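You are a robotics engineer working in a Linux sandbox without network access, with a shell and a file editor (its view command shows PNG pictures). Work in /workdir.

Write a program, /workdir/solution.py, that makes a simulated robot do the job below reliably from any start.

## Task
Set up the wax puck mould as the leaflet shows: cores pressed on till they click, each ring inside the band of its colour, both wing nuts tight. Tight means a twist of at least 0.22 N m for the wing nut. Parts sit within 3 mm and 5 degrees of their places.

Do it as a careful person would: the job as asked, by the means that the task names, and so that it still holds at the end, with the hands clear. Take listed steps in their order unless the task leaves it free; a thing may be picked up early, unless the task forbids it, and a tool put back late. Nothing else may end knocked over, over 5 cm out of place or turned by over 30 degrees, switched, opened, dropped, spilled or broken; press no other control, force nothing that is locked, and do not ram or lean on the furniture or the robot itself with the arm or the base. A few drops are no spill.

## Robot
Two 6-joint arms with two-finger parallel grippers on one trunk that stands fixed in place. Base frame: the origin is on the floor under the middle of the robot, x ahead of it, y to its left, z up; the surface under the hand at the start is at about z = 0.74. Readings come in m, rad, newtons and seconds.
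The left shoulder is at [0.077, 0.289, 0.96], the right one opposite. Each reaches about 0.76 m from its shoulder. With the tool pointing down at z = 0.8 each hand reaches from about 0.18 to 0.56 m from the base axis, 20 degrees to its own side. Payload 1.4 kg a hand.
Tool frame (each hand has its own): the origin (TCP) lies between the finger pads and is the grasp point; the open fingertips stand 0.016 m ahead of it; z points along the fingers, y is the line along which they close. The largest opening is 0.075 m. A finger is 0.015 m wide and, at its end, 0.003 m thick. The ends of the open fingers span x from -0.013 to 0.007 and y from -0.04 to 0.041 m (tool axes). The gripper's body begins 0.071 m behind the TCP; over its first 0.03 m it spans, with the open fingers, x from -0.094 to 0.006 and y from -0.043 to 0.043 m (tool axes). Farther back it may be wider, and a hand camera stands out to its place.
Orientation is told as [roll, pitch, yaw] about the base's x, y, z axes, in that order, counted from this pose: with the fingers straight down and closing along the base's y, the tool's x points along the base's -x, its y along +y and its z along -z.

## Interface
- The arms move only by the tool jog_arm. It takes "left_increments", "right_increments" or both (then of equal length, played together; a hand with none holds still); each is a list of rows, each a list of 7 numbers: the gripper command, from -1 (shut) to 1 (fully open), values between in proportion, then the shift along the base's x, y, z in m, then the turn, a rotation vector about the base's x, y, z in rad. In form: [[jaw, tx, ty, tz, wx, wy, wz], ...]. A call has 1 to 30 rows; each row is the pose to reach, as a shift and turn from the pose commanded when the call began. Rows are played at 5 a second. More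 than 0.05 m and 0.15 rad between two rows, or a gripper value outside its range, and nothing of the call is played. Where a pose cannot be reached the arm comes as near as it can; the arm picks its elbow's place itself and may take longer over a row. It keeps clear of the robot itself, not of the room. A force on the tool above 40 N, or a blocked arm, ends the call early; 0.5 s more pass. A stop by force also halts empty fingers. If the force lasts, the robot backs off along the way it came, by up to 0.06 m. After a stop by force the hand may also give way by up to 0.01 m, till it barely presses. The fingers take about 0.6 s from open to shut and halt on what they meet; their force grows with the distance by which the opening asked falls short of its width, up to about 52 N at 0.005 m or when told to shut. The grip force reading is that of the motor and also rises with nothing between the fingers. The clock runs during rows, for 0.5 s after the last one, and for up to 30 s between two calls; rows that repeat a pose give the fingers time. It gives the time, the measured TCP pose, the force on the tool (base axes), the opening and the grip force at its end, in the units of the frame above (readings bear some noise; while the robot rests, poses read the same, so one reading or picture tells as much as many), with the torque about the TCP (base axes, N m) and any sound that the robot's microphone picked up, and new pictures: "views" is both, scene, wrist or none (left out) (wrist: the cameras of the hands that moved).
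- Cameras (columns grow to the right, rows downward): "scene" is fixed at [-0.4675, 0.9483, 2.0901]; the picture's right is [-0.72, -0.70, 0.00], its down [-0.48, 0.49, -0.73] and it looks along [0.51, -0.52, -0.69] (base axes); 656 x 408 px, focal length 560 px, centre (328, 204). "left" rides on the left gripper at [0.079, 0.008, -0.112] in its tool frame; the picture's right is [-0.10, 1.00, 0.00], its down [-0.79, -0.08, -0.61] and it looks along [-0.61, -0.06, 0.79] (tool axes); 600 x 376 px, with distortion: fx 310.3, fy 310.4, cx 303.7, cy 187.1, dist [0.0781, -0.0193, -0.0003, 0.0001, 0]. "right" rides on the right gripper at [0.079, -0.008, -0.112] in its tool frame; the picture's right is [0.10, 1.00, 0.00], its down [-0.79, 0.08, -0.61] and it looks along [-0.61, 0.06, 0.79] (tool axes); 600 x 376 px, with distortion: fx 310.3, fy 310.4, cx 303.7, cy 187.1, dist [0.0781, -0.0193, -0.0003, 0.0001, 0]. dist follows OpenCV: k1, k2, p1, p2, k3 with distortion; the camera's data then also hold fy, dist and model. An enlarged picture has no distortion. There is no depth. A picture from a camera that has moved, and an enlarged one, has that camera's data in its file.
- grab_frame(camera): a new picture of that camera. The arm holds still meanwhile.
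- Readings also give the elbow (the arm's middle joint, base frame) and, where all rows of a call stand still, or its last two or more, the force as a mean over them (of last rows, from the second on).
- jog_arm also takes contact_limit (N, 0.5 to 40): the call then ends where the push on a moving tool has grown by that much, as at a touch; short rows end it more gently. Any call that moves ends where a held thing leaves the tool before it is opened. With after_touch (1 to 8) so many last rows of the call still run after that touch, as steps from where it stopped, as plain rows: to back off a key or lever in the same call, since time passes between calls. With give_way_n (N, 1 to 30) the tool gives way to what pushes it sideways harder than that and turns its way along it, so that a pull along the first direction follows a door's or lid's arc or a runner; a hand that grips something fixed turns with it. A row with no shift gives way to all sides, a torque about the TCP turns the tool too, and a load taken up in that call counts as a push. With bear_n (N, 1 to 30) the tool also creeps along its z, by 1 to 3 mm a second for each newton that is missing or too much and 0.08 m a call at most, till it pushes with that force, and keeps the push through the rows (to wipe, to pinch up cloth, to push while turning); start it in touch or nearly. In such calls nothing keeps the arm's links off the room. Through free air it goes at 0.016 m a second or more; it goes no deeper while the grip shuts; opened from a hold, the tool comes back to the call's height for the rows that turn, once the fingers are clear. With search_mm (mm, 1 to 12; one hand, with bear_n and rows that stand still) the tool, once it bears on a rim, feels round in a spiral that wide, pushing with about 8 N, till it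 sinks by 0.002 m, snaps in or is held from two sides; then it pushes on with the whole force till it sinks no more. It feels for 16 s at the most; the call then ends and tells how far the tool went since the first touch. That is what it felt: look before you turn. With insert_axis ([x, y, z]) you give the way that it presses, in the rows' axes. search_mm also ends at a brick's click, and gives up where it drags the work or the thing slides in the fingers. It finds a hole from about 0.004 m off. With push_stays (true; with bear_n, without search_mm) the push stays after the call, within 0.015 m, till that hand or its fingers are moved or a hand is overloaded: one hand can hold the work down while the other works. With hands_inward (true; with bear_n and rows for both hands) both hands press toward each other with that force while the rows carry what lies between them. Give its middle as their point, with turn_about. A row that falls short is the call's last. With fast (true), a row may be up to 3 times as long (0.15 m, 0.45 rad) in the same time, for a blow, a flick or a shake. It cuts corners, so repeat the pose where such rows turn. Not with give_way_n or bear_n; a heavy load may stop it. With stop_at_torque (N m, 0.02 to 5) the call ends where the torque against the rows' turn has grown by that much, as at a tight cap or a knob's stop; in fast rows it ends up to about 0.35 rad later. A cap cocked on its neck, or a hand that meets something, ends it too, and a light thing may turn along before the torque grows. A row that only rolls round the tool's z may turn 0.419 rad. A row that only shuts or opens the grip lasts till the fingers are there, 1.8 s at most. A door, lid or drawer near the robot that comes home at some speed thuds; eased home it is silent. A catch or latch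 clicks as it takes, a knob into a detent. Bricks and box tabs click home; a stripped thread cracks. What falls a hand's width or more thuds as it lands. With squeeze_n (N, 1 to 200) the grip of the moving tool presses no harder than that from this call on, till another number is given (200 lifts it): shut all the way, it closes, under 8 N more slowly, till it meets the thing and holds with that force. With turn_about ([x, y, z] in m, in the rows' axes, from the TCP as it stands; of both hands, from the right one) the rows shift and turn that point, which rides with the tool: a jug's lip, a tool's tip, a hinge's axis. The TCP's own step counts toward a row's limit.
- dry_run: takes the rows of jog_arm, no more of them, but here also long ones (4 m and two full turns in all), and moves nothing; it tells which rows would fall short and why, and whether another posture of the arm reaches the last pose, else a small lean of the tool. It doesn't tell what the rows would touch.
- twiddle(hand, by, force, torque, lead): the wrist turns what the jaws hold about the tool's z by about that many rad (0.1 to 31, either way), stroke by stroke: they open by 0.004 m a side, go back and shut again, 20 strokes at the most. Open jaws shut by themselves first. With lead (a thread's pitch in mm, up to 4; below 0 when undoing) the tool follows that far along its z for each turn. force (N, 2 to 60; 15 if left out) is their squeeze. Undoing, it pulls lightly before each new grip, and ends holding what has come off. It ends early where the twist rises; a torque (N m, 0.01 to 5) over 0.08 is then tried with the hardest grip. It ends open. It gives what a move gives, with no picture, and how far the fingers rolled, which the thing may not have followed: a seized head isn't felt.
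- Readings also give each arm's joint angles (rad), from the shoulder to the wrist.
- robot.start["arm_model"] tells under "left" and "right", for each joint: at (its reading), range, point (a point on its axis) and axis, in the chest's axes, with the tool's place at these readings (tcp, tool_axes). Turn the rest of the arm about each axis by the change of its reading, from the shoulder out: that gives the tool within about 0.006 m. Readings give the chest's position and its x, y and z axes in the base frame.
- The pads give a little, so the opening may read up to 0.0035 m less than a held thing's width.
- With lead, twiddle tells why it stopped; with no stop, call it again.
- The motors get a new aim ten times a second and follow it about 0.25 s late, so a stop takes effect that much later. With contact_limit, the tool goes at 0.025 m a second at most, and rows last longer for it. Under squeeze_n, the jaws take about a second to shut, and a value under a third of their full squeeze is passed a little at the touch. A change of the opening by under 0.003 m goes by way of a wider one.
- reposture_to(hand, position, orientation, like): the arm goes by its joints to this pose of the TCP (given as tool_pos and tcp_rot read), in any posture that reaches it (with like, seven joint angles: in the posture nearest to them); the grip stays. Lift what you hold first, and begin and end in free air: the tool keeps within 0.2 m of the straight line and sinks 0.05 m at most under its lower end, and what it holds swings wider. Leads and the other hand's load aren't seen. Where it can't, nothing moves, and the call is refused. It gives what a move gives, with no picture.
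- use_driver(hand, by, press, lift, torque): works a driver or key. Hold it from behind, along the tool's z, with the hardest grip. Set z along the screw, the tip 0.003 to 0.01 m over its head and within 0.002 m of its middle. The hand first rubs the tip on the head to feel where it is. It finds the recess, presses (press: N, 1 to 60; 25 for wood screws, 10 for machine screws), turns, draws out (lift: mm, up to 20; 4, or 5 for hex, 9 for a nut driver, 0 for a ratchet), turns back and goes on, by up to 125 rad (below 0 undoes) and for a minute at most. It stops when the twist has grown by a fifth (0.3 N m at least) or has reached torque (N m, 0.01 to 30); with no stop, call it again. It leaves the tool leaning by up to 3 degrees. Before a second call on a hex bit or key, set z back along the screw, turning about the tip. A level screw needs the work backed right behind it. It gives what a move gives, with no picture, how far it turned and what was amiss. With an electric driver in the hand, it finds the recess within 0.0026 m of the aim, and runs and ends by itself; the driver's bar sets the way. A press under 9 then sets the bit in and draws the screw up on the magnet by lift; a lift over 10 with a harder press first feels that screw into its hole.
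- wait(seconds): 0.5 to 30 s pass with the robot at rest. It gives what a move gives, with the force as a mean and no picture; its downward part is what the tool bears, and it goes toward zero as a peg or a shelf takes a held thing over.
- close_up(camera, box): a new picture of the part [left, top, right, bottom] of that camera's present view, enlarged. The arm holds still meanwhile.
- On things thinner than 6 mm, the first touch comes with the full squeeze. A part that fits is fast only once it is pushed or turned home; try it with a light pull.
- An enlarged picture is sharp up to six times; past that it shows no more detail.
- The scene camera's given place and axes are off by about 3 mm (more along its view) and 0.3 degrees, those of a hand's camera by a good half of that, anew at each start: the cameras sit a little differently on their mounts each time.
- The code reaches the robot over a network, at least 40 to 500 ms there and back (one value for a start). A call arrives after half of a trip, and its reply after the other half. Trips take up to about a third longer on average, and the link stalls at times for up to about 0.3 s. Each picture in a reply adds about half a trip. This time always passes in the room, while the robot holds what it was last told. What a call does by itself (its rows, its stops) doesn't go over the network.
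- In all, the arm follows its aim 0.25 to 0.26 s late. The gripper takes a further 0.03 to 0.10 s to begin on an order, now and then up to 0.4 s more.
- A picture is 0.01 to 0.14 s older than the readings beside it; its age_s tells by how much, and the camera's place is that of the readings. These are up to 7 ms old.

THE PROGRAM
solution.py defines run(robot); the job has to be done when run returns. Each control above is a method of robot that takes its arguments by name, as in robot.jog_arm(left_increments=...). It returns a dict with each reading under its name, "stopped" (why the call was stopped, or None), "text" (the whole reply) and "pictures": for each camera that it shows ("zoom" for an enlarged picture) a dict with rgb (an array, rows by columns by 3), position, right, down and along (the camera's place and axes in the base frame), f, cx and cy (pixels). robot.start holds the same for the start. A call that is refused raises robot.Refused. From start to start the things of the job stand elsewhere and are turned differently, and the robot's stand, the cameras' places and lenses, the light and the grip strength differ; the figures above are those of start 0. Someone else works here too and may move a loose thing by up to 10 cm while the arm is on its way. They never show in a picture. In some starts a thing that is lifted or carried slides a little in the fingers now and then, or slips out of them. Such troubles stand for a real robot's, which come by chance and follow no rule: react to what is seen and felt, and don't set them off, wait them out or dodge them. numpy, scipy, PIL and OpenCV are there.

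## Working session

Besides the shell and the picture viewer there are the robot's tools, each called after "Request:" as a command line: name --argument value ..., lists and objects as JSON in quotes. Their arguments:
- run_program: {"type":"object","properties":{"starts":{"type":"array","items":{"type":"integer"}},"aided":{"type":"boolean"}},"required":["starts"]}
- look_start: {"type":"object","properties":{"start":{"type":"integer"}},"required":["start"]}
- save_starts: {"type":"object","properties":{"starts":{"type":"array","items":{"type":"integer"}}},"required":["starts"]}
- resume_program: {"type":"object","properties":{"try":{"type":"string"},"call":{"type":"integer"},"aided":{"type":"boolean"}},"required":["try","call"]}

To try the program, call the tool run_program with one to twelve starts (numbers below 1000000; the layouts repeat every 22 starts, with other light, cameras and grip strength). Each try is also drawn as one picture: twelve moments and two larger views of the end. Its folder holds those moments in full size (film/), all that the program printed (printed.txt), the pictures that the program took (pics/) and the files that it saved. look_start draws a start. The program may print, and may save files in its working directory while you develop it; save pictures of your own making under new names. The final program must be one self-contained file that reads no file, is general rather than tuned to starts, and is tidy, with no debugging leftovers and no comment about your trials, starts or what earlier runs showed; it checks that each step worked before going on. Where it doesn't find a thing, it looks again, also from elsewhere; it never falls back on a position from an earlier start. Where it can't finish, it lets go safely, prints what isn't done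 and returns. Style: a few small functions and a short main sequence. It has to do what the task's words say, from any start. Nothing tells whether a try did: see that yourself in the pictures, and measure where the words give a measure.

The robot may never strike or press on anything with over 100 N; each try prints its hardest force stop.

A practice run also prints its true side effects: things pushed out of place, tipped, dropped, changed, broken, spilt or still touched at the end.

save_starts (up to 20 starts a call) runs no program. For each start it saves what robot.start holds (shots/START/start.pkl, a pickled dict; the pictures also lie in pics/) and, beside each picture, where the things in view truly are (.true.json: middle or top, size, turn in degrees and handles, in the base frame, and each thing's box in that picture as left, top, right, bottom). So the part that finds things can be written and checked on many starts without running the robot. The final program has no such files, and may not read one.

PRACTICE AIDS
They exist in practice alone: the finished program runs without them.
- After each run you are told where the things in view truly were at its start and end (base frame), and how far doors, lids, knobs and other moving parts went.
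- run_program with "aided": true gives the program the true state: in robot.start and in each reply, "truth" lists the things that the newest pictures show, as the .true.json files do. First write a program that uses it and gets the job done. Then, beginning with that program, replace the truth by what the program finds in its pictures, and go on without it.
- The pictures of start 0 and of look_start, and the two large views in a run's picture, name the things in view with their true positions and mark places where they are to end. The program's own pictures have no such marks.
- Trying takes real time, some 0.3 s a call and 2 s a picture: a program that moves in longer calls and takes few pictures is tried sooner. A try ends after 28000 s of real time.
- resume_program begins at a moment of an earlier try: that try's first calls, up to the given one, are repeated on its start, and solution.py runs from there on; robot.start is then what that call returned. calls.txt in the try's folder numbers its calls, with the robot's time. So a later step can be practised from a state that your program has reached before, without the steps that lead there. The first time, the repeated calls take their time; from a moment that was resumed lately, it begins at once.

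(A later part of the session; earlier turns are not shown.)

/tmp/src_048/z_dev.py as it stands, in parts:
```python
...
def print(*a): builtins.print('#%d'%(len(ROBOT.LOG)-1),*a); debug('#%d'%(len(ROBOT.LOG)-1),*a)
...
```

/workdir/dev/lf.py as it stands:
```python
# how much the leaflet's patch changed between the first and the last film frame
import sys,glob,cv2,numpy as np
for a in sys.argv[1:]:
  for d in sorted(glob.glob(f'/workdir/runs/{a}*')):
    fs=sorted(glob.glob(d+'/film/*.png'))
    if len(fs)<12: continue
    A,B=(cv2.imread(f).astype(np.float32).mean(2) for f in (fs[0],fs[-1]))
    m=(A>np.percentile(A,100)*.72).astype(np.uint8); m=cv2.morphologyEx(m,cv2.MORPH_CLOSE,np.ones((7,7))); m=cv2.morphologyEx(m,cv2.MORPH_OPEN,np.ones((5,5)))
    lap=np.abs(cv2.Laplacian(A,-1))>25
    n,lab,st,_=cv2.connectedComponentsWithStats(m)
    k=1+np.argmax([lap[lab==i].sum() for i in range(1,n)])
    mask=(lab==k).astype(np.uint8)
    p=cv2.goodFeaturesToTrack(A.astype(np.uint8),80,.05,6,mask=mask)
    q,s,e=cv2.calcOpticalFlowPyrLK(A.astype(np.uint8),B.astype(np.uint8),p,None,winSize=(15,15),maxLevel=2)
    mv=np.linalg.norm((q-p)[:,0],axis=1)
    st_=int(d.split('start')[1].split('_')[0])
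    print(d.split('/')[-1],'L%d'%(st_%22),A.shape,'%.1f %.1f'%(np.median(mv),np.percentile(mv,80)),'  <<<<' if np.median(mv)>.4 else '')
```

View /workdir/runs/049_start397/film.png

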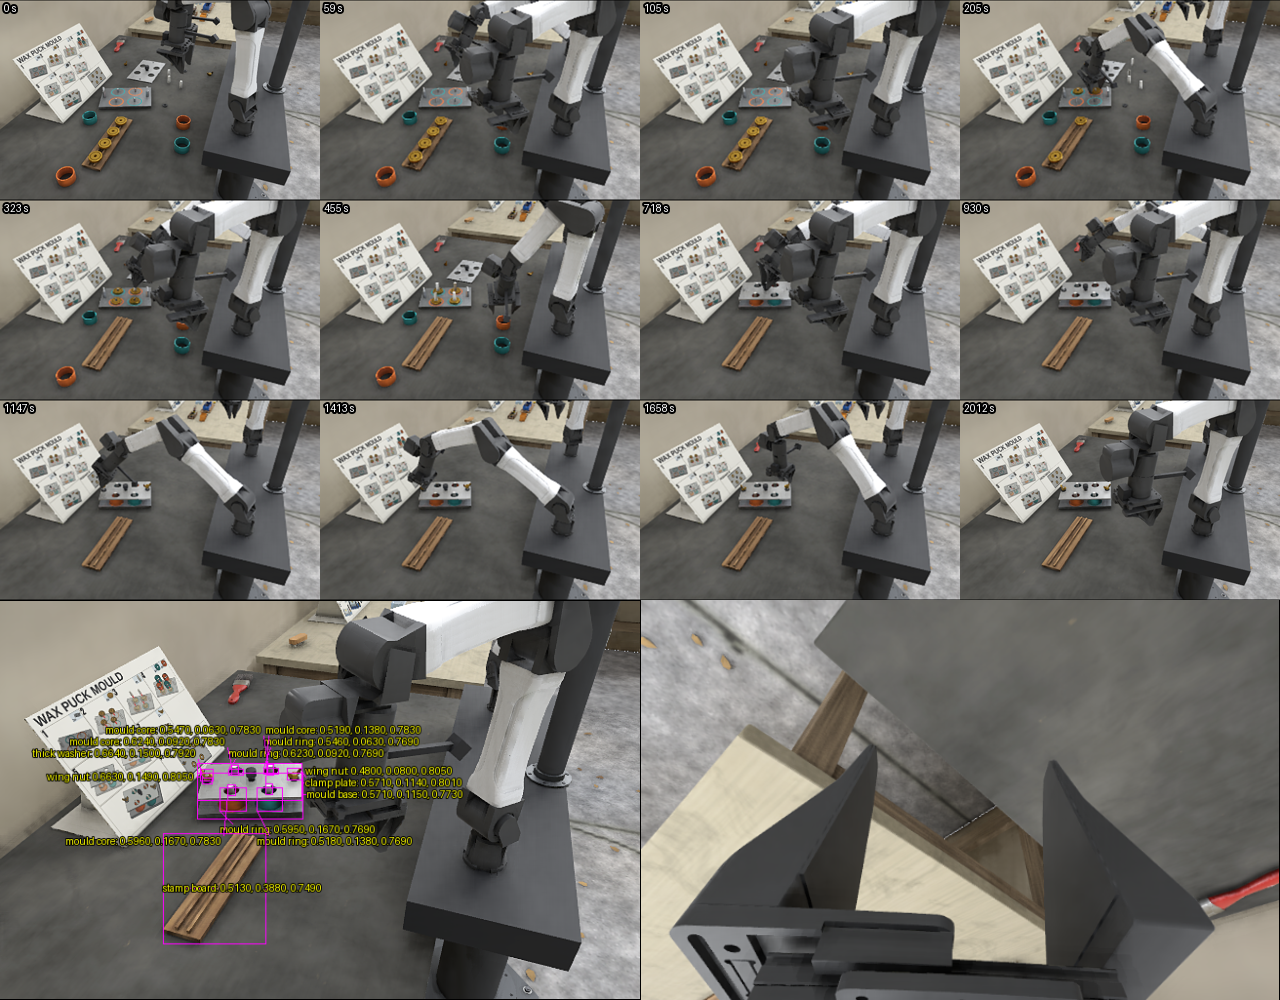

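```bash
cd /workdir/dev; cat > nuts_end.py <<'E'
import sys,glob,cv2,numpy as np
rows=[]
for d in sorted(glob.glob('/workdir/runs/%s_*'%sys.argv[1])):
    calls=[l.split()[-1] for l in open(d+'/calls.txt') if l.split()[-1] in('close_up','grab_frame')]
    fs=sorted(f for f in glob.glob(d+'/pics/*.png') if '/000_' not in f)
    if len(fs)!=len(calls): print(d,len(fs),len(calls))
    g=max(i for i,c in enumerate(calls) if c=='grab_frame')-len(calls)
    ims=[cv2.resize(cv2.imread(fs[k]),(300,188)) for k in (g,g-1,-1)]
    cv2.putText(ims[0],d[-3:],(3,20),0,.7,(0,255,255),2); rows.append(np.hstack(ims))
if len(rows)%2: rows.append(rows[0]*0)
cv2.imwrite('/tmp/a.png',np.vstack([np.hstack(rows[i:i+2]) for i in range(0,len(rows),2)]))
E
python3 nuts_end.py 049
```

```text
(no output)
```

View /tmp/a.png

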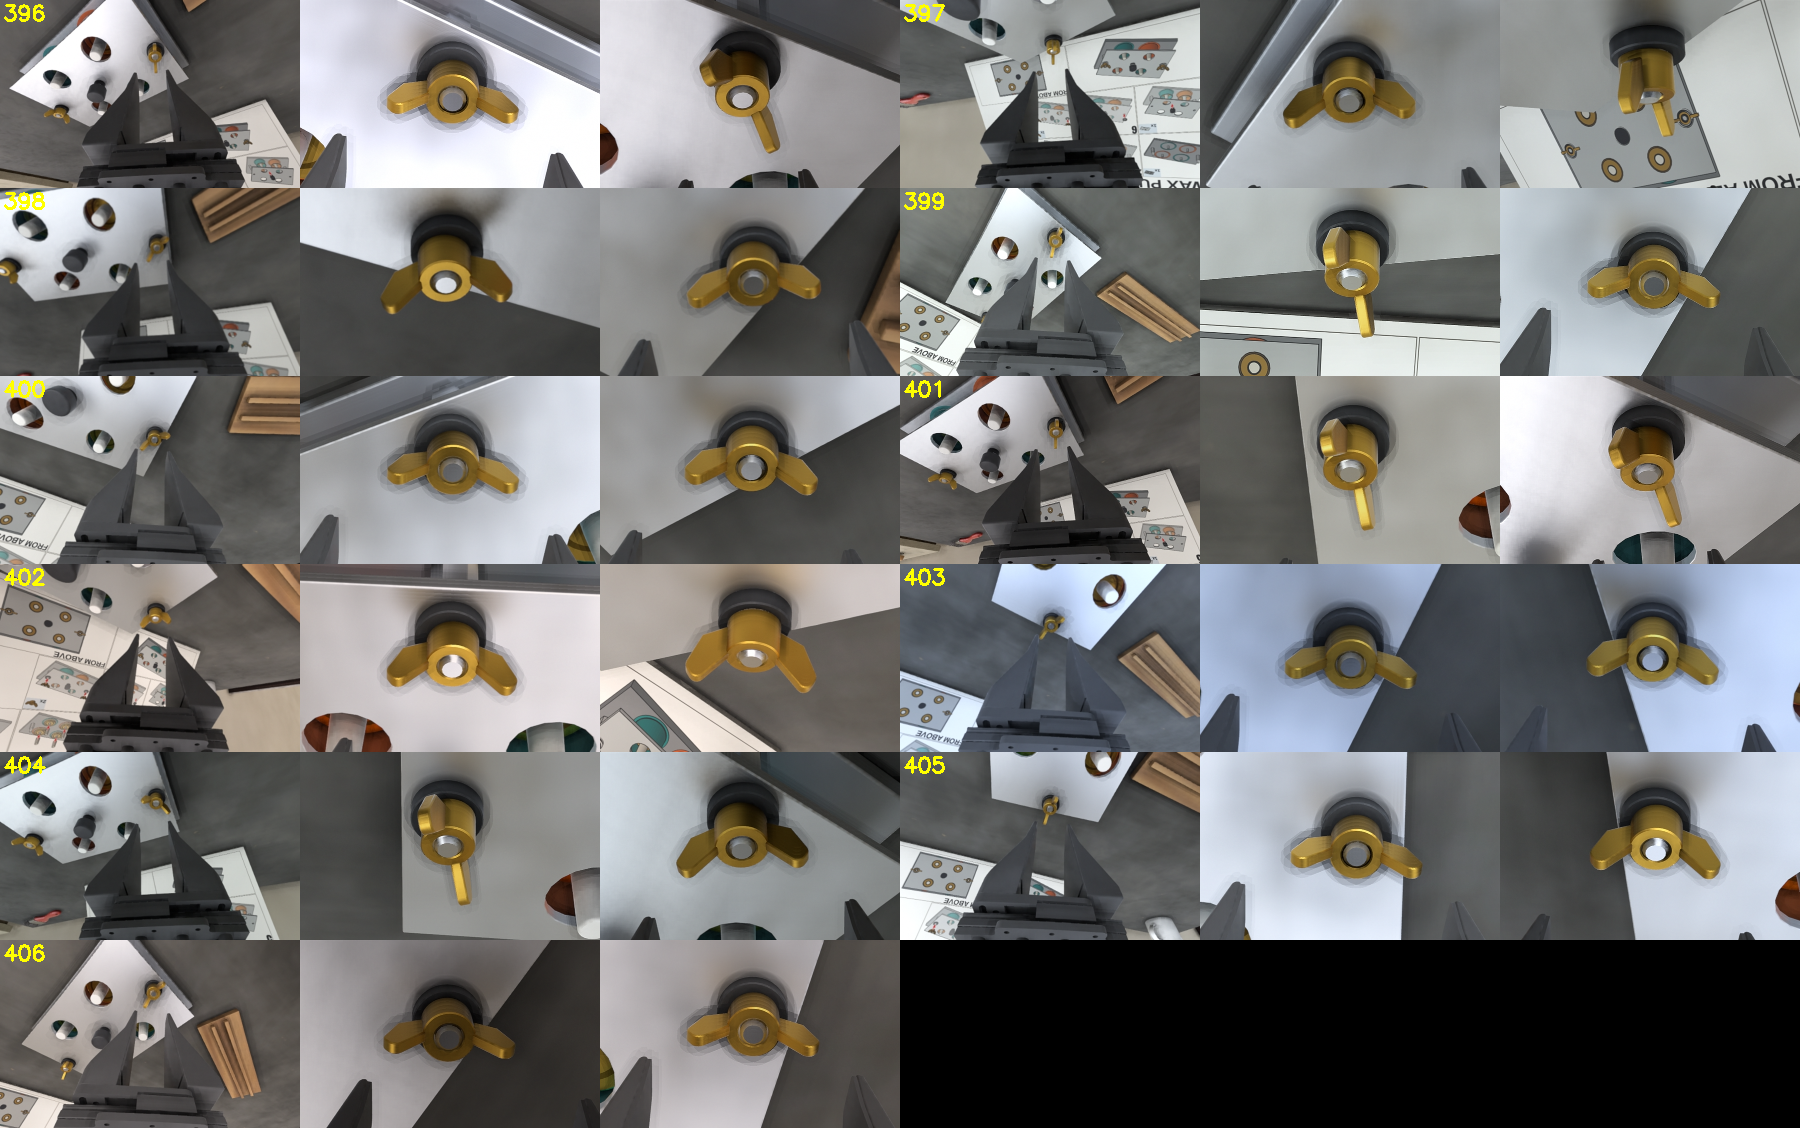

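Request:
run_program --starts '[407,408,409,410,411,412,413,414,415,416,417]'

```text
start 407: the program ran to its end; ended at 2187 s after 979 calls; force stops 0; side effects: none; picture: runs/050_start407/film.png
truly, at the start (base frame, m): mould base middle [0.653, -0.055, 0.773], turned 97.0 degrees; stamp disc middle [0.52, 0.322, 0.762], turned -94.0 degrees; mould ring middle [0.384, 0.223, 0.755], turned -82.0 degrees; stamp disc middle [0.515, 0.257, 0.762], turned -94.0 degrees; mould ring middle [0.327, -0.026, 0.755], turned -67.0 degrees; stamp disc middle [0.51, 0.191, 0.762], turned -94.0 degrees; mould ring middle [0.708, 0.216, 0.755], turned -20.0 degrees; stamp disc middle [0.505, 0.125, 0.762], turned -94.0 degrees; mould ring middle [0.385, 0.403, 0.755], turned 80.0 degrees; clamp plate middle [0.672, -0.334, 0.756], turned -103.0 degrees; thick washer middle [0.409, -0.245, 0.742], turned 142.0 degrees; thick washer middle [0.521, -0.015, 0.742], turned -23.0 degrees; mould core middle [0.322, -0.311, 0.76], turned 97.0 degrees; mould core middle [0.504, 0.06, 0.76], turned 4.0 degrees; mould core middle [0.441, -0.044, 0.76], turned -148.0 degrees; mould core middle [0.4, -0.062, 0.76], turned 121.0 degrees
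truly, at the end (base frame, m): mould base middle [0.653, -0.055, 0.773], turned 97.0 degrees; stamp disc middle [0.687, -0.009, 0.758], turned -127.0 degrees; mould ring middle [0.697, -0.091, 0.769], turned -150.0 degrees; stamp disc middle [0.608, -0.019, 0.758], turned -25.0 degrees; mould ring middle [0.618, -0.102, 0.769], turned -97.0 degrees; stamp disc middle [0.618, -0.101, 0.758], turned -124.0 degrees; mould ring middle [0.687, -0.009, 0.769], turned -3.0 degrees; stamp disc middle [0.697, -0.091, 0.758], turned -165.0 degrees; mould ring middle [0.608, -0.019, 0.769], turned 34.0 degrees; clamp plate middle [0.652, -0.057, 0.801], turned -83.0 degrees; thick washer middle [0.666, -0.152, 0.792], turned 116.0 degrees; thick washer middle [0.642, 0.042, 0.792], turned -54.0 degrees; mould core middle [0.618, -0.101, 0.783], turned 164.0 degrees; mould core middle [0.698, -0.091, 0.783], turned -52.0 degrees; mould core middle [0.608, -0.02, 0.783], turned -154.0 degrees; mould core middle [0.688, -0.01, 0.783], turned 112.0 degrees
Setback: stopped in row 14 (right hand): the held thing left the tool; the commanded pose is now the measured one
Setback: the teal ring does not sit in its place
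The mould is set up.

start 408: the program ran to its end; ended at 1612 s after 802 calls; force stops 0; side effects: none; picture: runs/050_start408/film.png
truly, at the start (base frame, m): mould base middle [0.531, -0.118, 0.773], turned -88.0 degrees; stamp disc middle [0.448, 0.296, 0.762], turned -88.0 degrees; mould ring middle [0.465, 0.404, 0.755], turned 79.0 degrees; stamp disc middle [0.45, 0.23, 0.762], turned -88.0 degrees; mould ring middle [0.313, 0.229, 0.755], turned -179.0 degrees; stamp disc middle [0.453, 0.164, 0.762], turned -88.0 degrees; mould ring middle [0.565, 0.098, 0.755], turned -83.0 degrees; stamp disc middle [0.455, 0.099, 0.762], turned -88.0 degrees; mould ring middle [0.327, -0.086, 0.755], turned -103.0 degrees; clamp plate middle [0.641, -0.436, 0.756], turned -178.0 degrees; thick washer middle [0.647, -0.165, 0.742], turned 69.0 degrees; thick washer middle [0.4, -0.395, 0.742], turned -15.0 degrees; mould core middle [0.478, -0.422, 0.76], turned 87.0 degrees; mould core middle [0.463, -0.268, 0.76], turned 162.0 degrees; mould core middle [0.307, -0.276, 0.76], turned 125.0 degrees; mould core middle [0.407, -0.019, 0.76], turned -120.0 degrees
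truly, at the end (base frame, m): mould base middle [0.531, -0.118, 0.773], turned -88.0 degrees; stamp disc middle [0.57, -0.076, 0.758], turned -83.0 degrees; mould ring middle [0.489, -0.078, 0.769], turned 34.0 degrees; stamp disc middle [0.49, -0.078, 0.758], turned -109.0 degrees; stamp disc middle [0.492, -0.16, 0.758], turned -118.0 degrees; stamp disc middle [0.572, -0.157, 0.758], turned -99.0 degrees; clamp plate middle [0.53, -0.119, 0.801], turned -88.0 degrees; thick washer middle [0.528, -0.019, 0.792], turned -30.0 degrees; mould core middle [0.57, -0.076, 0.783], turned 128.0 degrees; mould core middle [0.49, -0.078, 0.783], turned 160.0 degrees; mould core middle [0.493, -0.16, 0.783], turned 141.0 degrees; mould core middle [0.572, -0.158, 0.783], turned -141.0 degrees; wing nut middle [0.529, -0.02, 0.805], turned 170.0 degrees; wing nut middle [0.534, -0.216, 0.805], turned 7.0 degrees; stamp board middle [0.452, 0.197, 0.749], turned -88.0 degrees
Setback: the orange ring is not where it was
The mould is set up.

start 409: the program ran to its end; ended at 1958 s after 937 calls; force stops 0; side effects: none; picture: runs/050_start409/film.png
truly, at the start (base frame, m): mould base middle [0.494, -0.034, 0.773], turned -87.0 degrees; stamp disc middle [0.435, 0.358, 0.762], turned -94.0 degrees; mould ring middle [0.524, 0.346, 0.755], turned -165.0 degrees; stamp disc middle [0.431, 0.292, 0.762], turned -94.0 degrees; mould ring middle [0.653, 0.366, 0.755], turned 90.0 degrees; stamp disc middle [0.427, 0.227, 0.762], turned -94.0 degrees; mould ring middle [0.624, 0.256, 0.755], turned -146.0 degrees; stamp disc middle [0.423, 0.161, 0.762], turned -94.0 degrees; mould ring middle [0.397, 0.48, 0.755], turned 145.0 degrees; clamp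 plate middle [0.566, -0.305, 0.756], turned 90.0 degrees; thick washer middle [0.619, -0.05, 0.742], turned 65.0 degrees; thick washer middle [0.296, -0.253, 0.742], turned -46.0 degrees; mould core middle [0.419, -0.452, 0.76], turned 175.0 degrees; mould core middle [0.405, -0.302, 0.76], turned -43.0 degrees; mould core middle [0.518, -0.505, 0.76], turned 108.0 degrees; mould core middle [0.424, -0.373, 0.76], turned 20.0 degrees
truly, at the end (base frame, m): mould base middle [0.494, -0.034, 0.773], turned -87.0 degrees; stamp disc middle [0.455, -0.078, 0.758], turned -147.0 degrees; mould ring middle [0.535, -0.073, 0.769], turned 150.0 degrees; stamp disc middle [0.531, 0.009, 0.758], turned 177.0 degrees; mould ring middle [0.531, 0.009, 0.769], turned 53.0 degrees; stamp disc middle [0.452, 0.005, 0.758], turned -114.0 degrees; mould ring middle [0.455, -0.078, 0.769], turned 169.0 degrees; mould ring middle [0.451, 0.005, 0.769], turned 93.0 degrees; clamp plate middle [0.493, -0.035, 0.801], turned 93.0 degrees; thick washer middle [0.49, 0.064, 0.792], turned -61.0 degrees; thick washer middle [0.499, -0.132, 0.792], turned -147.0 degrees; mould core middle [0.536, -0.074, 0.783], turned -139.0 degrees; mould core middle [0.452, 0.005, 0.783], turned -4.0 degrees; mould core middle [0.532, 0.008, 0.783], turned 163.0 degrees; mould core middle [0.456, -0.077, 0.783], turned 62.0 degrees; wing nut middle [0.489, 0.063, 0.805], turned -146.0 degrees
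Setback: the teal ring is not where it was
Setback: the teal ring does not go on
The mould is set up.

start 410: the program ran to its end; ended at 1700 s after 814 calls; force stops 0; side effects: none; picture: runs/050_start410/film.png
truly, at the start (base frame, m): mould base middle [0.506, 0.05, 0.773], turned -99.0 degrees; stamp disc middle [0.406, 0.452, 0.762], turned -99.0 degrees; mould ring middle [0.65, 0.479, 0.755], turned 47.0 degrees; stamp disc middle [0.397, 0.387, 0.762], turned -99.0 degrees; mould ring middle [0.542, 0.595, 0.755], turned -18.0 degrees; stamp disc middle [0.387, 0.322, 0.762], turned -99.0 degrees; mould ring middle [0.527, 0.263, 0.755], turned -111.0 degrees; stamp disc middle [0.377, 0.256, 0.762], turned -99.0 degrees; mould ring middle [0.67, 0.061, 0.755], turned -19.0 degrees; clamp plate middle [0.589, -0.268, 0.756], turned -86.0 degrees; thick washer middle [0.343, 0.053, 0.742], turned 116.0 degrees; thick washer middle [0.441, -0.185, 0.742], turned 140.0 degrees; mould core middle [0.566, -0.107, 0.76], turned 51.0 degrees; mould core middle [0.395, -0.132, 0.76], turned 105.0 degrees; mould core middle [0.473, -0.119, 0.76], turned 129.0 degrees; mould core middle [0.388, -0.019, 0.76], turned 96.0 degrees
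truly, at the end (base frame, m): mould base middle [0.506, 0.05, 0.773], turned -99.0 degrees; stamp disc middle [0.551, 0.084, 0.758], turned -147.0 degrees; mould ring middle [0.472, 0.097, 0.769], turned 3.0 degrees; stamp disc middle [0.538, 0.003, 0.758], turned 167.0 degrees; mould ring middle [0.551, 0.084, 0.769], turned -73.0 degrees; stamp disc middle [0.459, 0.016, 0.758], turned 48.0 degrees; mould ring middle [0.459, 0.016, 0.769], turned -149.0 degrees; stamp disc middle [0.472, 0.097, 0.758], turned -179.0 degrees; mould ring middle [0.537, 0.003, 0.769], turned -4.0 degrees; clamp plate middle [0.504, 0.049, 0.801], turned -99.0 degrees; thick washer middle [0.522, 0.147, 0.792], turned 118.0 degrees; thick washer middle [0.49, -0.047, 0.792], turned -22.0 degrees; mould core middle [0.538, 0.003, 0.783], turned 62.0 degrees; mould core middle [0.552, 0.084, 0.783], turned 88.0 degrees; mould core middle [0.459, 0.016, 0.783], turned 142.0 degrees; mould core middle [0.473, 0.097, 0.783], turned 71.0 degrees
Setback: stopped in row 7 (left hand): the held thing left the tool; the commanded pose is now the measured one
The mould is set up.

start 411: the program ran to its end; ended at 1825 s after 808 calls; force stops 0; side effects: none; picture: runs/050_start411/film.png
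truly, at the start (base frame, m): mould base middle [0.539, 0.002, 0.773], turned 105.0 degrees; stamp disc middle [0.449, 0.394, 0.762], turned -90.0 degrees; mould ring middle [0.265, 0.199, 0.755], turned 127.0 degrees; stamp disc middle [0.449, 0.328, 0.762], turned -90.0 degrees; mould ring middle [0.657, 0.324, 0.755], turned -21.0 degrees; stamp disc middle [0.449, 0.262, 0.762], turned -90.0 degrees; mould ring middle [0.611, 0.433, 0.755], turned 25.0 degrees; stamp disc middle [0.449, 0.196, 0.762], turned -90.0 degrees; mould ring middle [0.326, 0.081, 0.755], turned 43.0 degrees; clamp plate middle [0.59, -0.265, 0.756], turned -90.0 degrees; thick washer middle [0.45, -0.426, 0.742], turned 53.0 degrees; thick washer middle [0.366, -0.128, 0.742], turned -12.0 degrees; mould core middle [0.251, 0.114, 0.76], turned 75.0 degrees; mould core middle [0.338, 0.004, 0.76], turned -122.0 degrees; mould core middle [0.316, -0.124, 0.76], turned 95.0 degrees; mould core middle [0.392, -0.068, 0.76], turned -12.0 degrees
truly, at the end (base frame, m): mould base middle [0.539, 0.002, 0.773], turned 105.0 degrees; stamp disc middle [0.489, 0.031, 0.758], turned 121.0 degrees; mould ring middle [0.587, -0.028, 0.769], turned 86.0 degrees; mould ring middle [0.51, -0.047, 0.769], turned -60.0 degrees; stamp disc middle [0.566, 0.052, 0.758], turned -108.0 degrees; mould ring middle [0.566, 0.053, 0.769], turned -13.0 degrees; stamp disc middle [0.511, -0.048, 0.758], turned -77.0 degrees; mould ring middle [0.489, 0.031, 0.769], turned 21.0 degrees; clamp plate middle [0.538, 0.001, 0.801], turned -75.0 degrees; thick washer middle [0.565, -0.092, 0.792], turned 54.0 degrees; thick washer middle [0.514, 0.097, 0.792], turned -152.0 degrees; mould core middle [0.511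, -0.048, 0.783], turned 19.0 degrees; mould core middle [0.489, 0.031, 0.783], turned -107.0 degrees; mould core middle [0.567, 0.052, 0.783], turned 127.0 degrees; mould core middle [0.588, -0.027, 0.783], turned -19.0 degrees; wing nut middle [0.513, 0.097, 0.805], turned -142.0 degrees
The mould is set up.

start 412: the program ran to its end; ended at 1481 s after 707 calls; force stops 0; side effects: none; picture: runs/050_start412/film.png
truly, at the start (base frame, m): mould base middle [0.484, -0.027, 0.773], turned -90.0 degrees; stamp disc middle [0.445, 0.339, 0.762], turned -90.0 degrees; mould ring middle [0.664, -0.014, 0.755], turned -107.0 degrees; stamp disc middle [0.445, 0.273, 0.762], turned -90.0 degrees; mould ring middle [0.543, 0.151, 0.755], turned -50.0 degrees; stamp disc middle [0.445, 0.207, 0.762], turned -90.0 degrees; mould ring middle [0.243, -0.017, 0.755], turned 140.0 degrees; stamp disc middle [0.445, 0.141, 0.762], turned -90.0 degrees; mould ring middle [0.656, 0.265, 0.755], turned -145.0 degrees; clamp plate middle [0.575, -0.332, 0.756], turned -97.0 degrees; thick washer middle [0.358, -0.085, 0.742], turned 44.0 degrees; thick washer middle [0.38, -0.165, 0.742], turned 78.0 degrees; mould core middle [0.622, -0.098, 0.76], turned -121.0 degrees; mould core middle [0.702, -0.127, 0.76], turned -128.0 degrees; mould core middle [0.408, -0.284, 0.76], turned -90.0 degrees; mould core middle [0.374, -0.243, 0.76], turned 89.0 degrees
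truly, at the end (base frame, m): mould base middle [0.484, -0.027, 0.773], turned -90.0 degrees; stamp disc middle [0.444, 0.014, 0.758], turned -129.0 degrees; mould ring middle [0.444, 0.013, 0.769], turned -129.0 degrees; stamp disc middle [0.444, -0.068, 0.758], turned -82.0 degrees; mould ring middle [0.523, 0.015, 0.769], turned -74.0 degrees; stamp disc middle [0.524, 0.015, 0.758], turned -58.0 degrees; mould ring middle [0.443, -0.068, 0.769], turned 103.0 degrees; stamp disc middle [0.524, -0.068, 0.758], turned -108.0 degrees; mould ring middle [0.524, -0.068, 0.769], turned 176.0 degrees; clamp plate middle [0.483, -0.028, 0.801], turned -90.0 degrees; thick washer middle [0.485, 0.071, 0.792], turned 166.0 degrees; thick washer middle [0.484, -0.124, 0.792], turned -91.0 degrees; mould core middle [0.524, -0.068, 0.783], turned -123.0 degrees; mould core middle [0.524, 0.014, 0.783], turned -122.0 degrees; mould core middle [0.444, -0.068, 0.783], turned -60.0 degrees; mould core middle [0.444, 0.014, 0.783], turned 114.0 degrees
The mould is set up.

start 413: the program ran to its end; ended at 1581 s after 780 calls; force stops 0; side effects: none; picture: runs/050_start413/film.png
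truly, at the start (base frame, m): mould base middle [0.437, 0.199, 0.773], turned 11.0 degrees; stamp disc middle [0.369, 0.587, 0.762], turned -76.0 degrees; mould ring middle [0.57, 0.657, 0.755], turned -23.0 degrees; stamp disc middle [0.385, 0.523, 0.762], turned -76.0 degrees; mould ring middle [0.671, 0.406, 0.755], turned -93.0 degrees; stamp disc middle [0.401, 0.459, 0.762], turned -76.0 degrees; mould ring middle [0.575, 0.474, 0.755], turned -151.0 degrees; stamp disc middle [0.418, 0.395, 0.762], turned -76.0 degrees; mould ring middle [0.545, 0.381, 0.755], turned -161.0 degrees; clamp plate middle [0.581, -0.06, 0.756], turned -91.0 degrees; thick washer middle [0.632, 0.24, 0.742], turned 2.0 degrees; thick washer middle [0.541, -0.216, 0.742], turned -96.0 degrees; mould core middle [0.409, -0.086, 0.76], turned 24.0 degrees; mould core middle [0.693, -0.085, 0.76], turned -78.0 degrees; mould core middle [0.397, 0.031, 0.76], turned 19.0 degrees; mould core middle [0.405, -0.19, 0.76], turned 116.0 degrees
truly, at the end (base frame, m): mould base middle [0.437, 0.199, 0.773], turned 11.0 degrees; stamp disc middle [0.469, 0.246, 0.758], turned -138.0 degrees; stamp disc middle [0.485, 0.168, 0.758], turned 124.0 degrees; stamp disc middle [0.389, 0.23, 0.758], turned -104.0 degrees; mould ring middle [0.484, 0.168, 0.769], turned 155.0 degrees; stamp disc middle [0.404, 0.152, 0.758], turned -52.0 degrees; clamp plate middle [0.436, 0.2, 0.801], turned 11.0 degrees; thick washer middle [0.533, 0.219, 0.792], turned -147.0 degrees; mould core middle [0.47, 0.246, 0.783], turned 65.0 degrees; mould core middle [0.485, 0.167, 0.783], turned -59.0 degrees; mould core middle [0.389, 0.23, 0.783], turned 49.0 degrees; mould core middle [0.405, 0.152,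 0.783], turned 156.0 degrees; wing nut middle [0.341, 0.18, 0.805], turned -135.0 degrees; wing nut middle [0.533, 0.218, 0.805], turned -24.0 degrees; stamp board middle [0.393, 0.491, 0.749], turned -76.0 degrees
The mould is set up.

start 414: the program ran to its end; ended at 1558 s after 773 calls; force stops 0; side effects: none; picture: runs/050_start414/film.png
truly, at the start (base frame, m): mould base middle [0.495, 0.1, 0.773], turned -90.0 degrees; stamp disc middle [0.448, 0.509, 0.762], turned -88.0 degrees; mould ring middle [0.572, 0.312, 0.755], turned -125.0 degrees; stamp disc middle [0.45, 0.443, 0.762], turned -88.0 degrees; mould ring middle [0.355, 0.343, 0.755], turned -179.0 degrees; stamp disc middle [0.453, 0.378, 0.762], turned -88.0 degrees; mould ring middle [0.61, 0.401, 0.755], turned -102.0 degrees; stamp disc middle [0.455, 0.312, 0.762], turned -88.0 degrees; mould ring middle [0.651, 0.192, 0.755], turned -149.0 degrees; clamp plate middle [0.603, -0.155, 0.756], turned -86.0 degrees; thick washer middle [0.432, -0.14, 0.742], turned 146.0 degrees; thick washer middle [0.364, 0.157, 0.742], turned 49.0 degrees; mould core middle [0.341, -0.309, 0.76], turned 31.0 degrees; mould core middle [0.483, -0.079, 0.76], turned -29.0 degrees; mould core middle [0.371, -0.091, 0.76], turned -83.0 degrees; mould core middle [0.367, -0.267, 0.76], turned -144.0 degrees
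truly, at the end (base frame, m): mould base middle [0.495, 0.1, 0.773], turned -90.0 degrees; stamp disc middle [0.534, 0.059, 0.758], turned -173.0 degrees; mould ring middle [0.454, 0.141, 0.769], turned -156.0 degrees; stamp disc middle [0.455, 0.059, 0.758], turned -156.0 degrees; mould ring middle [0.454, 0.06, 0.769], turned 137.0 degrees; stamp disc middle [0.535, 0.141, 0.758], turned -177.0 degrees; mould ring middle [0.534, 0.141, 0.769], turned -146.0 degrees; stamp disc middle [0.455, 0.141, 0.758], turned -161.0 degrees; mould ring middle [0.534, 0.059, 0.769], turned -156.0 degrees; clamp plate middle [0.494, 0.099, 0.801], turned -90.0 degrees; thick washer middle [0.496, 0.002, 0.792], turned 134.0 degrees; thick washer middle [0.495, 0.199, 0.792], turned -152.0 degrees; mould core middle [0.455, 0.059, 0.783], turned 79.0 degrees; mould core middle [0.535, 0.059, 0.783], turned 5.0 degrees; mould core middle [0.535, 0.141, 0.783], turned -49.0 degrees; mould core middle [0.455, 0.141, 0.783], turned -59.0 degrees
The mould is set up.

start 415: the program ran to its end; ended at 1800 s after 756 calls; force stops 0; side effects: none; picture: runs/050_start415/film.png
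truly, at the start (base frame, m): mould base middle [0.549, -0.176, 0.773], turned -89.0 degrees; stamp disc middle [0.5, 0.235, 0.762], turned -90.0 degrees; mould ring middle [0.711, 0.155, 0.755], turned -2.0 degrees; stamp disc middle [0.5, 0.169, 0.762], turned -90.0 degrees; mould ring middle [0.621, 0.341, 0.755], turned 101.0 degrees; stamp disc middle [0.5, 0.103, 0.762], turned -90.0 degrees; mould ring middle [0.728, -0.207, 0.755], turned 17.0 degrees; stamp disc middle [0.5, 0.037, 0.762], turned -90.0 degrees; mould ring middle [0.328, -0.099, 0.755], turned -93.0 degrees; clamp plate middle [0.636, -0.55, 0.756], turned 141.0 degrees; thick washer middle [0.371, -0.019, 0.742], turned -144.0 degrees; thick washer middle [0.472, -0.443, 0.742], turned -78.0 degrees; mould core middle [0.67, -0.049, 0.76], turned 3.0 degrees; mould core middle [0.31, -0.44, 0.76], turned 24.0 degrees; mould core middle [0.302, -0.261, 0.76], turned -69.0 degrees; mould core middle [0.378, -0.166, 0.76], turned -68.0 degrees
truly, at the end (base frame, m): mould base middle [0.548, -0.176, 0.773], turned -89.0 degrees; stamp disc middle [0.507, -0.136, 0.758], turned -119.0 degrees; mould ring middle [0.507, -0.135, 0.769], turned -36.0 degrees; stamp disc middle [0.509, -0.218, 0.758], turned -123.0 degrees; mould ring middle [0.587, -0.134, 0.769], turned 59.0 degrees; stamp disc middle [0.587, -0.134, 0.758], turned -100.0 degrees; mould ring middle [0.508, -0.218, 0.769], turned 2.0 degrees; stamp disc middle [0.589, -0.217, 0.758], turned -105.0 degrees; mould ring middle [0.588, -0.217, 0.769], turned -120.0 degrees; clamp plate middle [0.548, -0.177, 0.801], turned 91.0 degrees; thick washer middle [0.547, -0.077, 0.792], turned -101.0 degrees; mould core middle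 [0.588, -0.135, 0.783], turned -6.0 degrees; mould core middle [0.509, -0.218, 0.783], turned 70.0 degrees; mould core middle [0.508, -0.136, 0.783], turned -142.0 degrees; mould core middle [0.589, -0.217, 0.783], turned -78.0 degrees; wing nut middle [0.547, -0.078, 0.805], turned -162.0 degrees
The mould is set up.

start 416: the program ran to its end; ended at 1705 s after 726 calls; force stops 0; side effects: none; picture: runs/050_start416/film.png
truly, at the start (base frame, m): mould base middle [0.429, -0.114, 0.773], turned 7.0 degrees; stamp disc middle [0.443, 0.272, 0.762], turned -88.0 degrees; mould ring middle [0.23, 0.003, 0.755], turned 82.0 degrees; stamp disc middle [0.445, 0.206, 0.762], turned -88.0 degrees; mould ring middle [0.647, 0.259, 0.755], turned 101.0 degrees; stamp disc middle [0.447, 0.14, 0.762], turned -88.0 degrees; mould ring middle [0.546, 0.294, 0.755], turned -143.0 degrees; stamp disc middle [0.449, 0.074, 0.762], turned -88.0 degrees; mould ring middle [0.577, 0.09, 0.755], turned 30.0 degrees; clamp plate middle [0.635, -0.343, 0.756], turned -86.0 degrees; thick washer middle [0.549, 0.015, 0.742], turned -33.0 degrees; thick washer middle [0.469, -0.4, 0.742], turned -40.0 degrees; mould core middle [0.462, -0.317, 0.76], turned 27.0 degrees; mould core middle [0.495, -0.439, 0.76], turned 1.0 degrees; mould core middle [0.349, -0.376, 0.76], turned -91.0 degrees; mould core middle [0.522, -0.395, 0.76], turned 49.0 degrees
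truly, at the end (base frame, m): mould base middle [0.429, -0.114, 0.773], turned 7.0 degrees; stamp disc middle [0.383, -0.079, 0.758], turned -135.0 degrees; mould ring middle [0.393, -0.159, 0.769], turned 75.0 degrees; stamp disc middle [0.393, -0.159, 0.758], turned -96.0 degrees; stamp disc middle [0.464, -0.069, 0.758], turned -108.0 degrees; mould ring middle [0.383, -0.078, 0.769], turned 167.0 degrees; stamp disc middle [0.474, -0.148, 0.758], turned -138.0 degrees; mould ring middle [0.464, -0.068, 0.769], turned 6.0 degrees; clamp plate middle [0.428, -0.115, 0.801], turned 7.0 degrees; thick washer middle [0.331, -0.125, 0.792], turned 8.0 degrees; thick washer middle [0.527, -0.101, 0.792], turned -166.0 degrees; mould core middle [0.383, -0.079, 0.783], turned 63.0 degrees; mould core middle [0.465, -0.069, 0.783], turned 49.0 degrees; mould core middle [0.393, -0.159, 0.783], turned -49.0 degrees; mould core middle [0.475, -0.148, 0.783], turned 100.0 degrees; wing nut middle [0.526, -0.101, 0.805], turned 1.0 degrees
The mould is set up.

start 417: the program ran to its end; ended at 2176 s after 877 calls; force stops 0; side effects: none; picture: runs/050_start417/film.png
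truly, at the start (base frame, m): mould base middle [0.458, -0.043, 0.773], turned -90.0 degrees; stamp disc middle [0.334, 0.361, 0.762], turned -67.0 degrees; mould ring middle [0.622, 0.09, 0.755], turned 97.0 degrees; stamp disc middle [0.36, 0.3, 0.762], turned -67.0 degrees; mould ring middle [0.644, 0.243, 0.755], turned 49.0 degrees; stamp disc middle [0.386, 0.239, 0.762], turned -67.0 degrees; mould ring middle [0.545, 0.261, 0.755], turned 28.0 degrees; stamp disc middle [0.412, 0.179, 0.762], turned -67.0 degrees; mould ring middle [0.531, 0.162, 0.755], turned -17.0 degrees; clamp plate middle [0.632, -0.297, 0.756], turned -86.0 degrees; thick washer middle [0.278, -0.258, 0.742], turned -147.0 degrees; thick washer middle [0.66, -0.095, 0.742], turned -41.0 degrees; mould core middle [0.402, -0.479, 0.76], turned 59.0 degrees; mould core middle [0.581, 0.018, 0.76], turned -170.0 degrees; mould core middle [0.587, -0.118, 0.76], turned -109.0 degrees; mould core middle [0.489, -0.481, 0.76], turned -177.0 degrees
truly, at the end (base frame, m): mould base middle [0.458, -0.043, 0.773], turned -90.0 degrees; stamp disc middle [0.417, -0.002, 0.758], turned 153.0 degrees; mould ring middle [0.498, -0.085, 0.769], turned 78.0 degrees; stamp disc middle [0.497, -0.002, 0.758], turned -61.0 degrees; mould ring middle [0.497, -0.001, 0.769], turned 17.0 degrees; stamp disc middle [0.418, -0.084, 0.758], turned -101.0 degrees; mould ring middle [0.417, -0.084, 0.769], turned -16.0 degrees; mould ring middle [0.417, -0.002, 0.769], turned -28.0 degrees; clamp plate middle [0.457, -0.045, 0.801], turned -90.0 degrees; thick washer middle [0.458, -0.142, 0.792], turned 138.0 degrees; thick washer middle [0.458, 0.055, 0.792], turned 85.0 degrees; mould core middle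 [0.418, -0.085, 0.783], turned 114.0 degrees; mould core middle [0.498, -0.084, 0.783], turned -170.0 degrees; mould core middle [0.498, -0.002, 0.783], turned -105.0 degrees; mould core middle [0.418, -0.003, 0.783], turned -116.0 degrees; wing nut middle [0.458, 0.055, 0.805], turned 44.0 degrees
Setback: stopped in row 15 (left hand): the held thing left the tool; the commanded pose is now the measured one
Setback: the clamp plate does not go on
The mould is set up.
```

```bash
cd /workdir/dev; python3 lf.py 050; python3 nuts_end.py 050
```

```text
050_start407 L11 (400, 640) 0.0 0.0 
050_start408 L12 (400, 640) 0.0 0.0 
050_start409 L13 (400, 640) 0.0 0.0 
050_start410 L14 (400, 640) 0.0 0.0 
050_start411 L15 (400, 640) 0.0 0.1 
050_start412 L16 (400, 640) 0.0 0.1 
050_start413 L17 (400, 640) 0.0 0.0 
050_start414 L18 (400, 640) 0.1 0.2 
050_start415 L19 (400, 640) 0.1 0.2 
050_start416 L20 (400, 640) 0.0 0.1 
050_start417 L21 (400, 640) 0.2 0.3 
```

View /tmp/a.png

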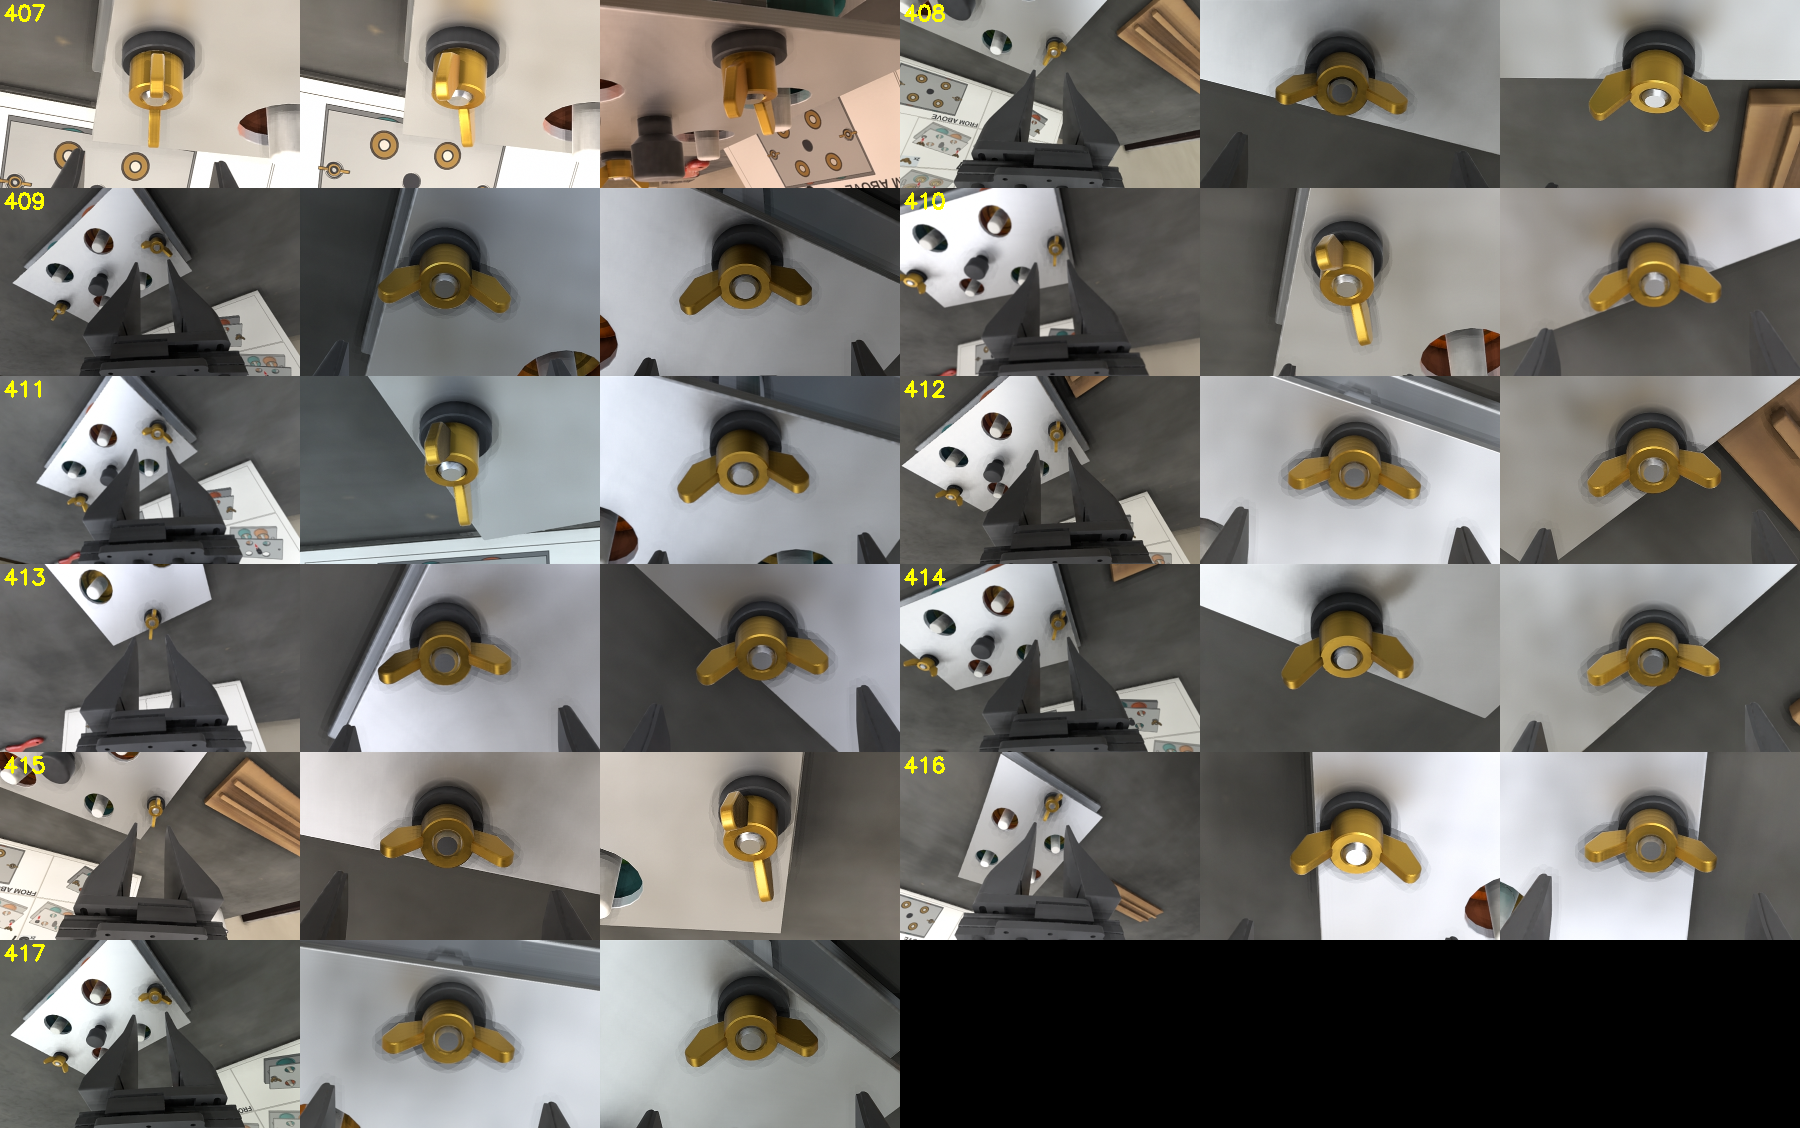

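```bash
cd /workdir/dev; cat > rings_end.py <<'E'
import sys,glob,cv2,numpy as np,json
ims=[]
for d in sorted(g for r in sys.argv[1:] for g in glob.glob('/workdir/runs/%s_*'%r)):
    calls=[(int(l.split()[0]),l.split()[-1]) for l in open(d+'/calls.txt') if l.split()[-1] in('close_up','grab_frame')]
    fs=sorted(f for f in glob.glob(d+'/pics/*.png') if '/000_' not in f)
    sc=[]
    for (k,c),f in zip(calls,fs):
        if c!='grab_frame' or k<200: continue
        h=cv2.cvtColor(cv2.imread(f),cv2.COLOR_BGR2HSV)
        o=((h[...,0]<14)&(h[...,1]>140)&(h[...,2]>70)).sum(); t=((h[...,0]>78)&(h[...,0]<102)&(h[...,1]>90)&(h[...,2]>50)).sum()
        sc.append((min(o,t),k,f))
    top=max(sc)[0]; s,k,f=[r for r in sc if r[0]>.45*top][-1]
    im=cv2.resize(cv2.imread(f),(360,226)); cv2.putText(im,'%s #%d'%(d[-3:],k),(3,20),0,.7,(0,255,255),2); ims.append(im)
while len(ims)%5: ims.append(ims[0]*0)
cv2.imwrite('/tmp/a.png',np.vstack([np.hstack(ims[i:i+5]) for i in range(0,len(ims),5)]))
E
python3 rings_end.py 049 050
```

```text
(no output)
```

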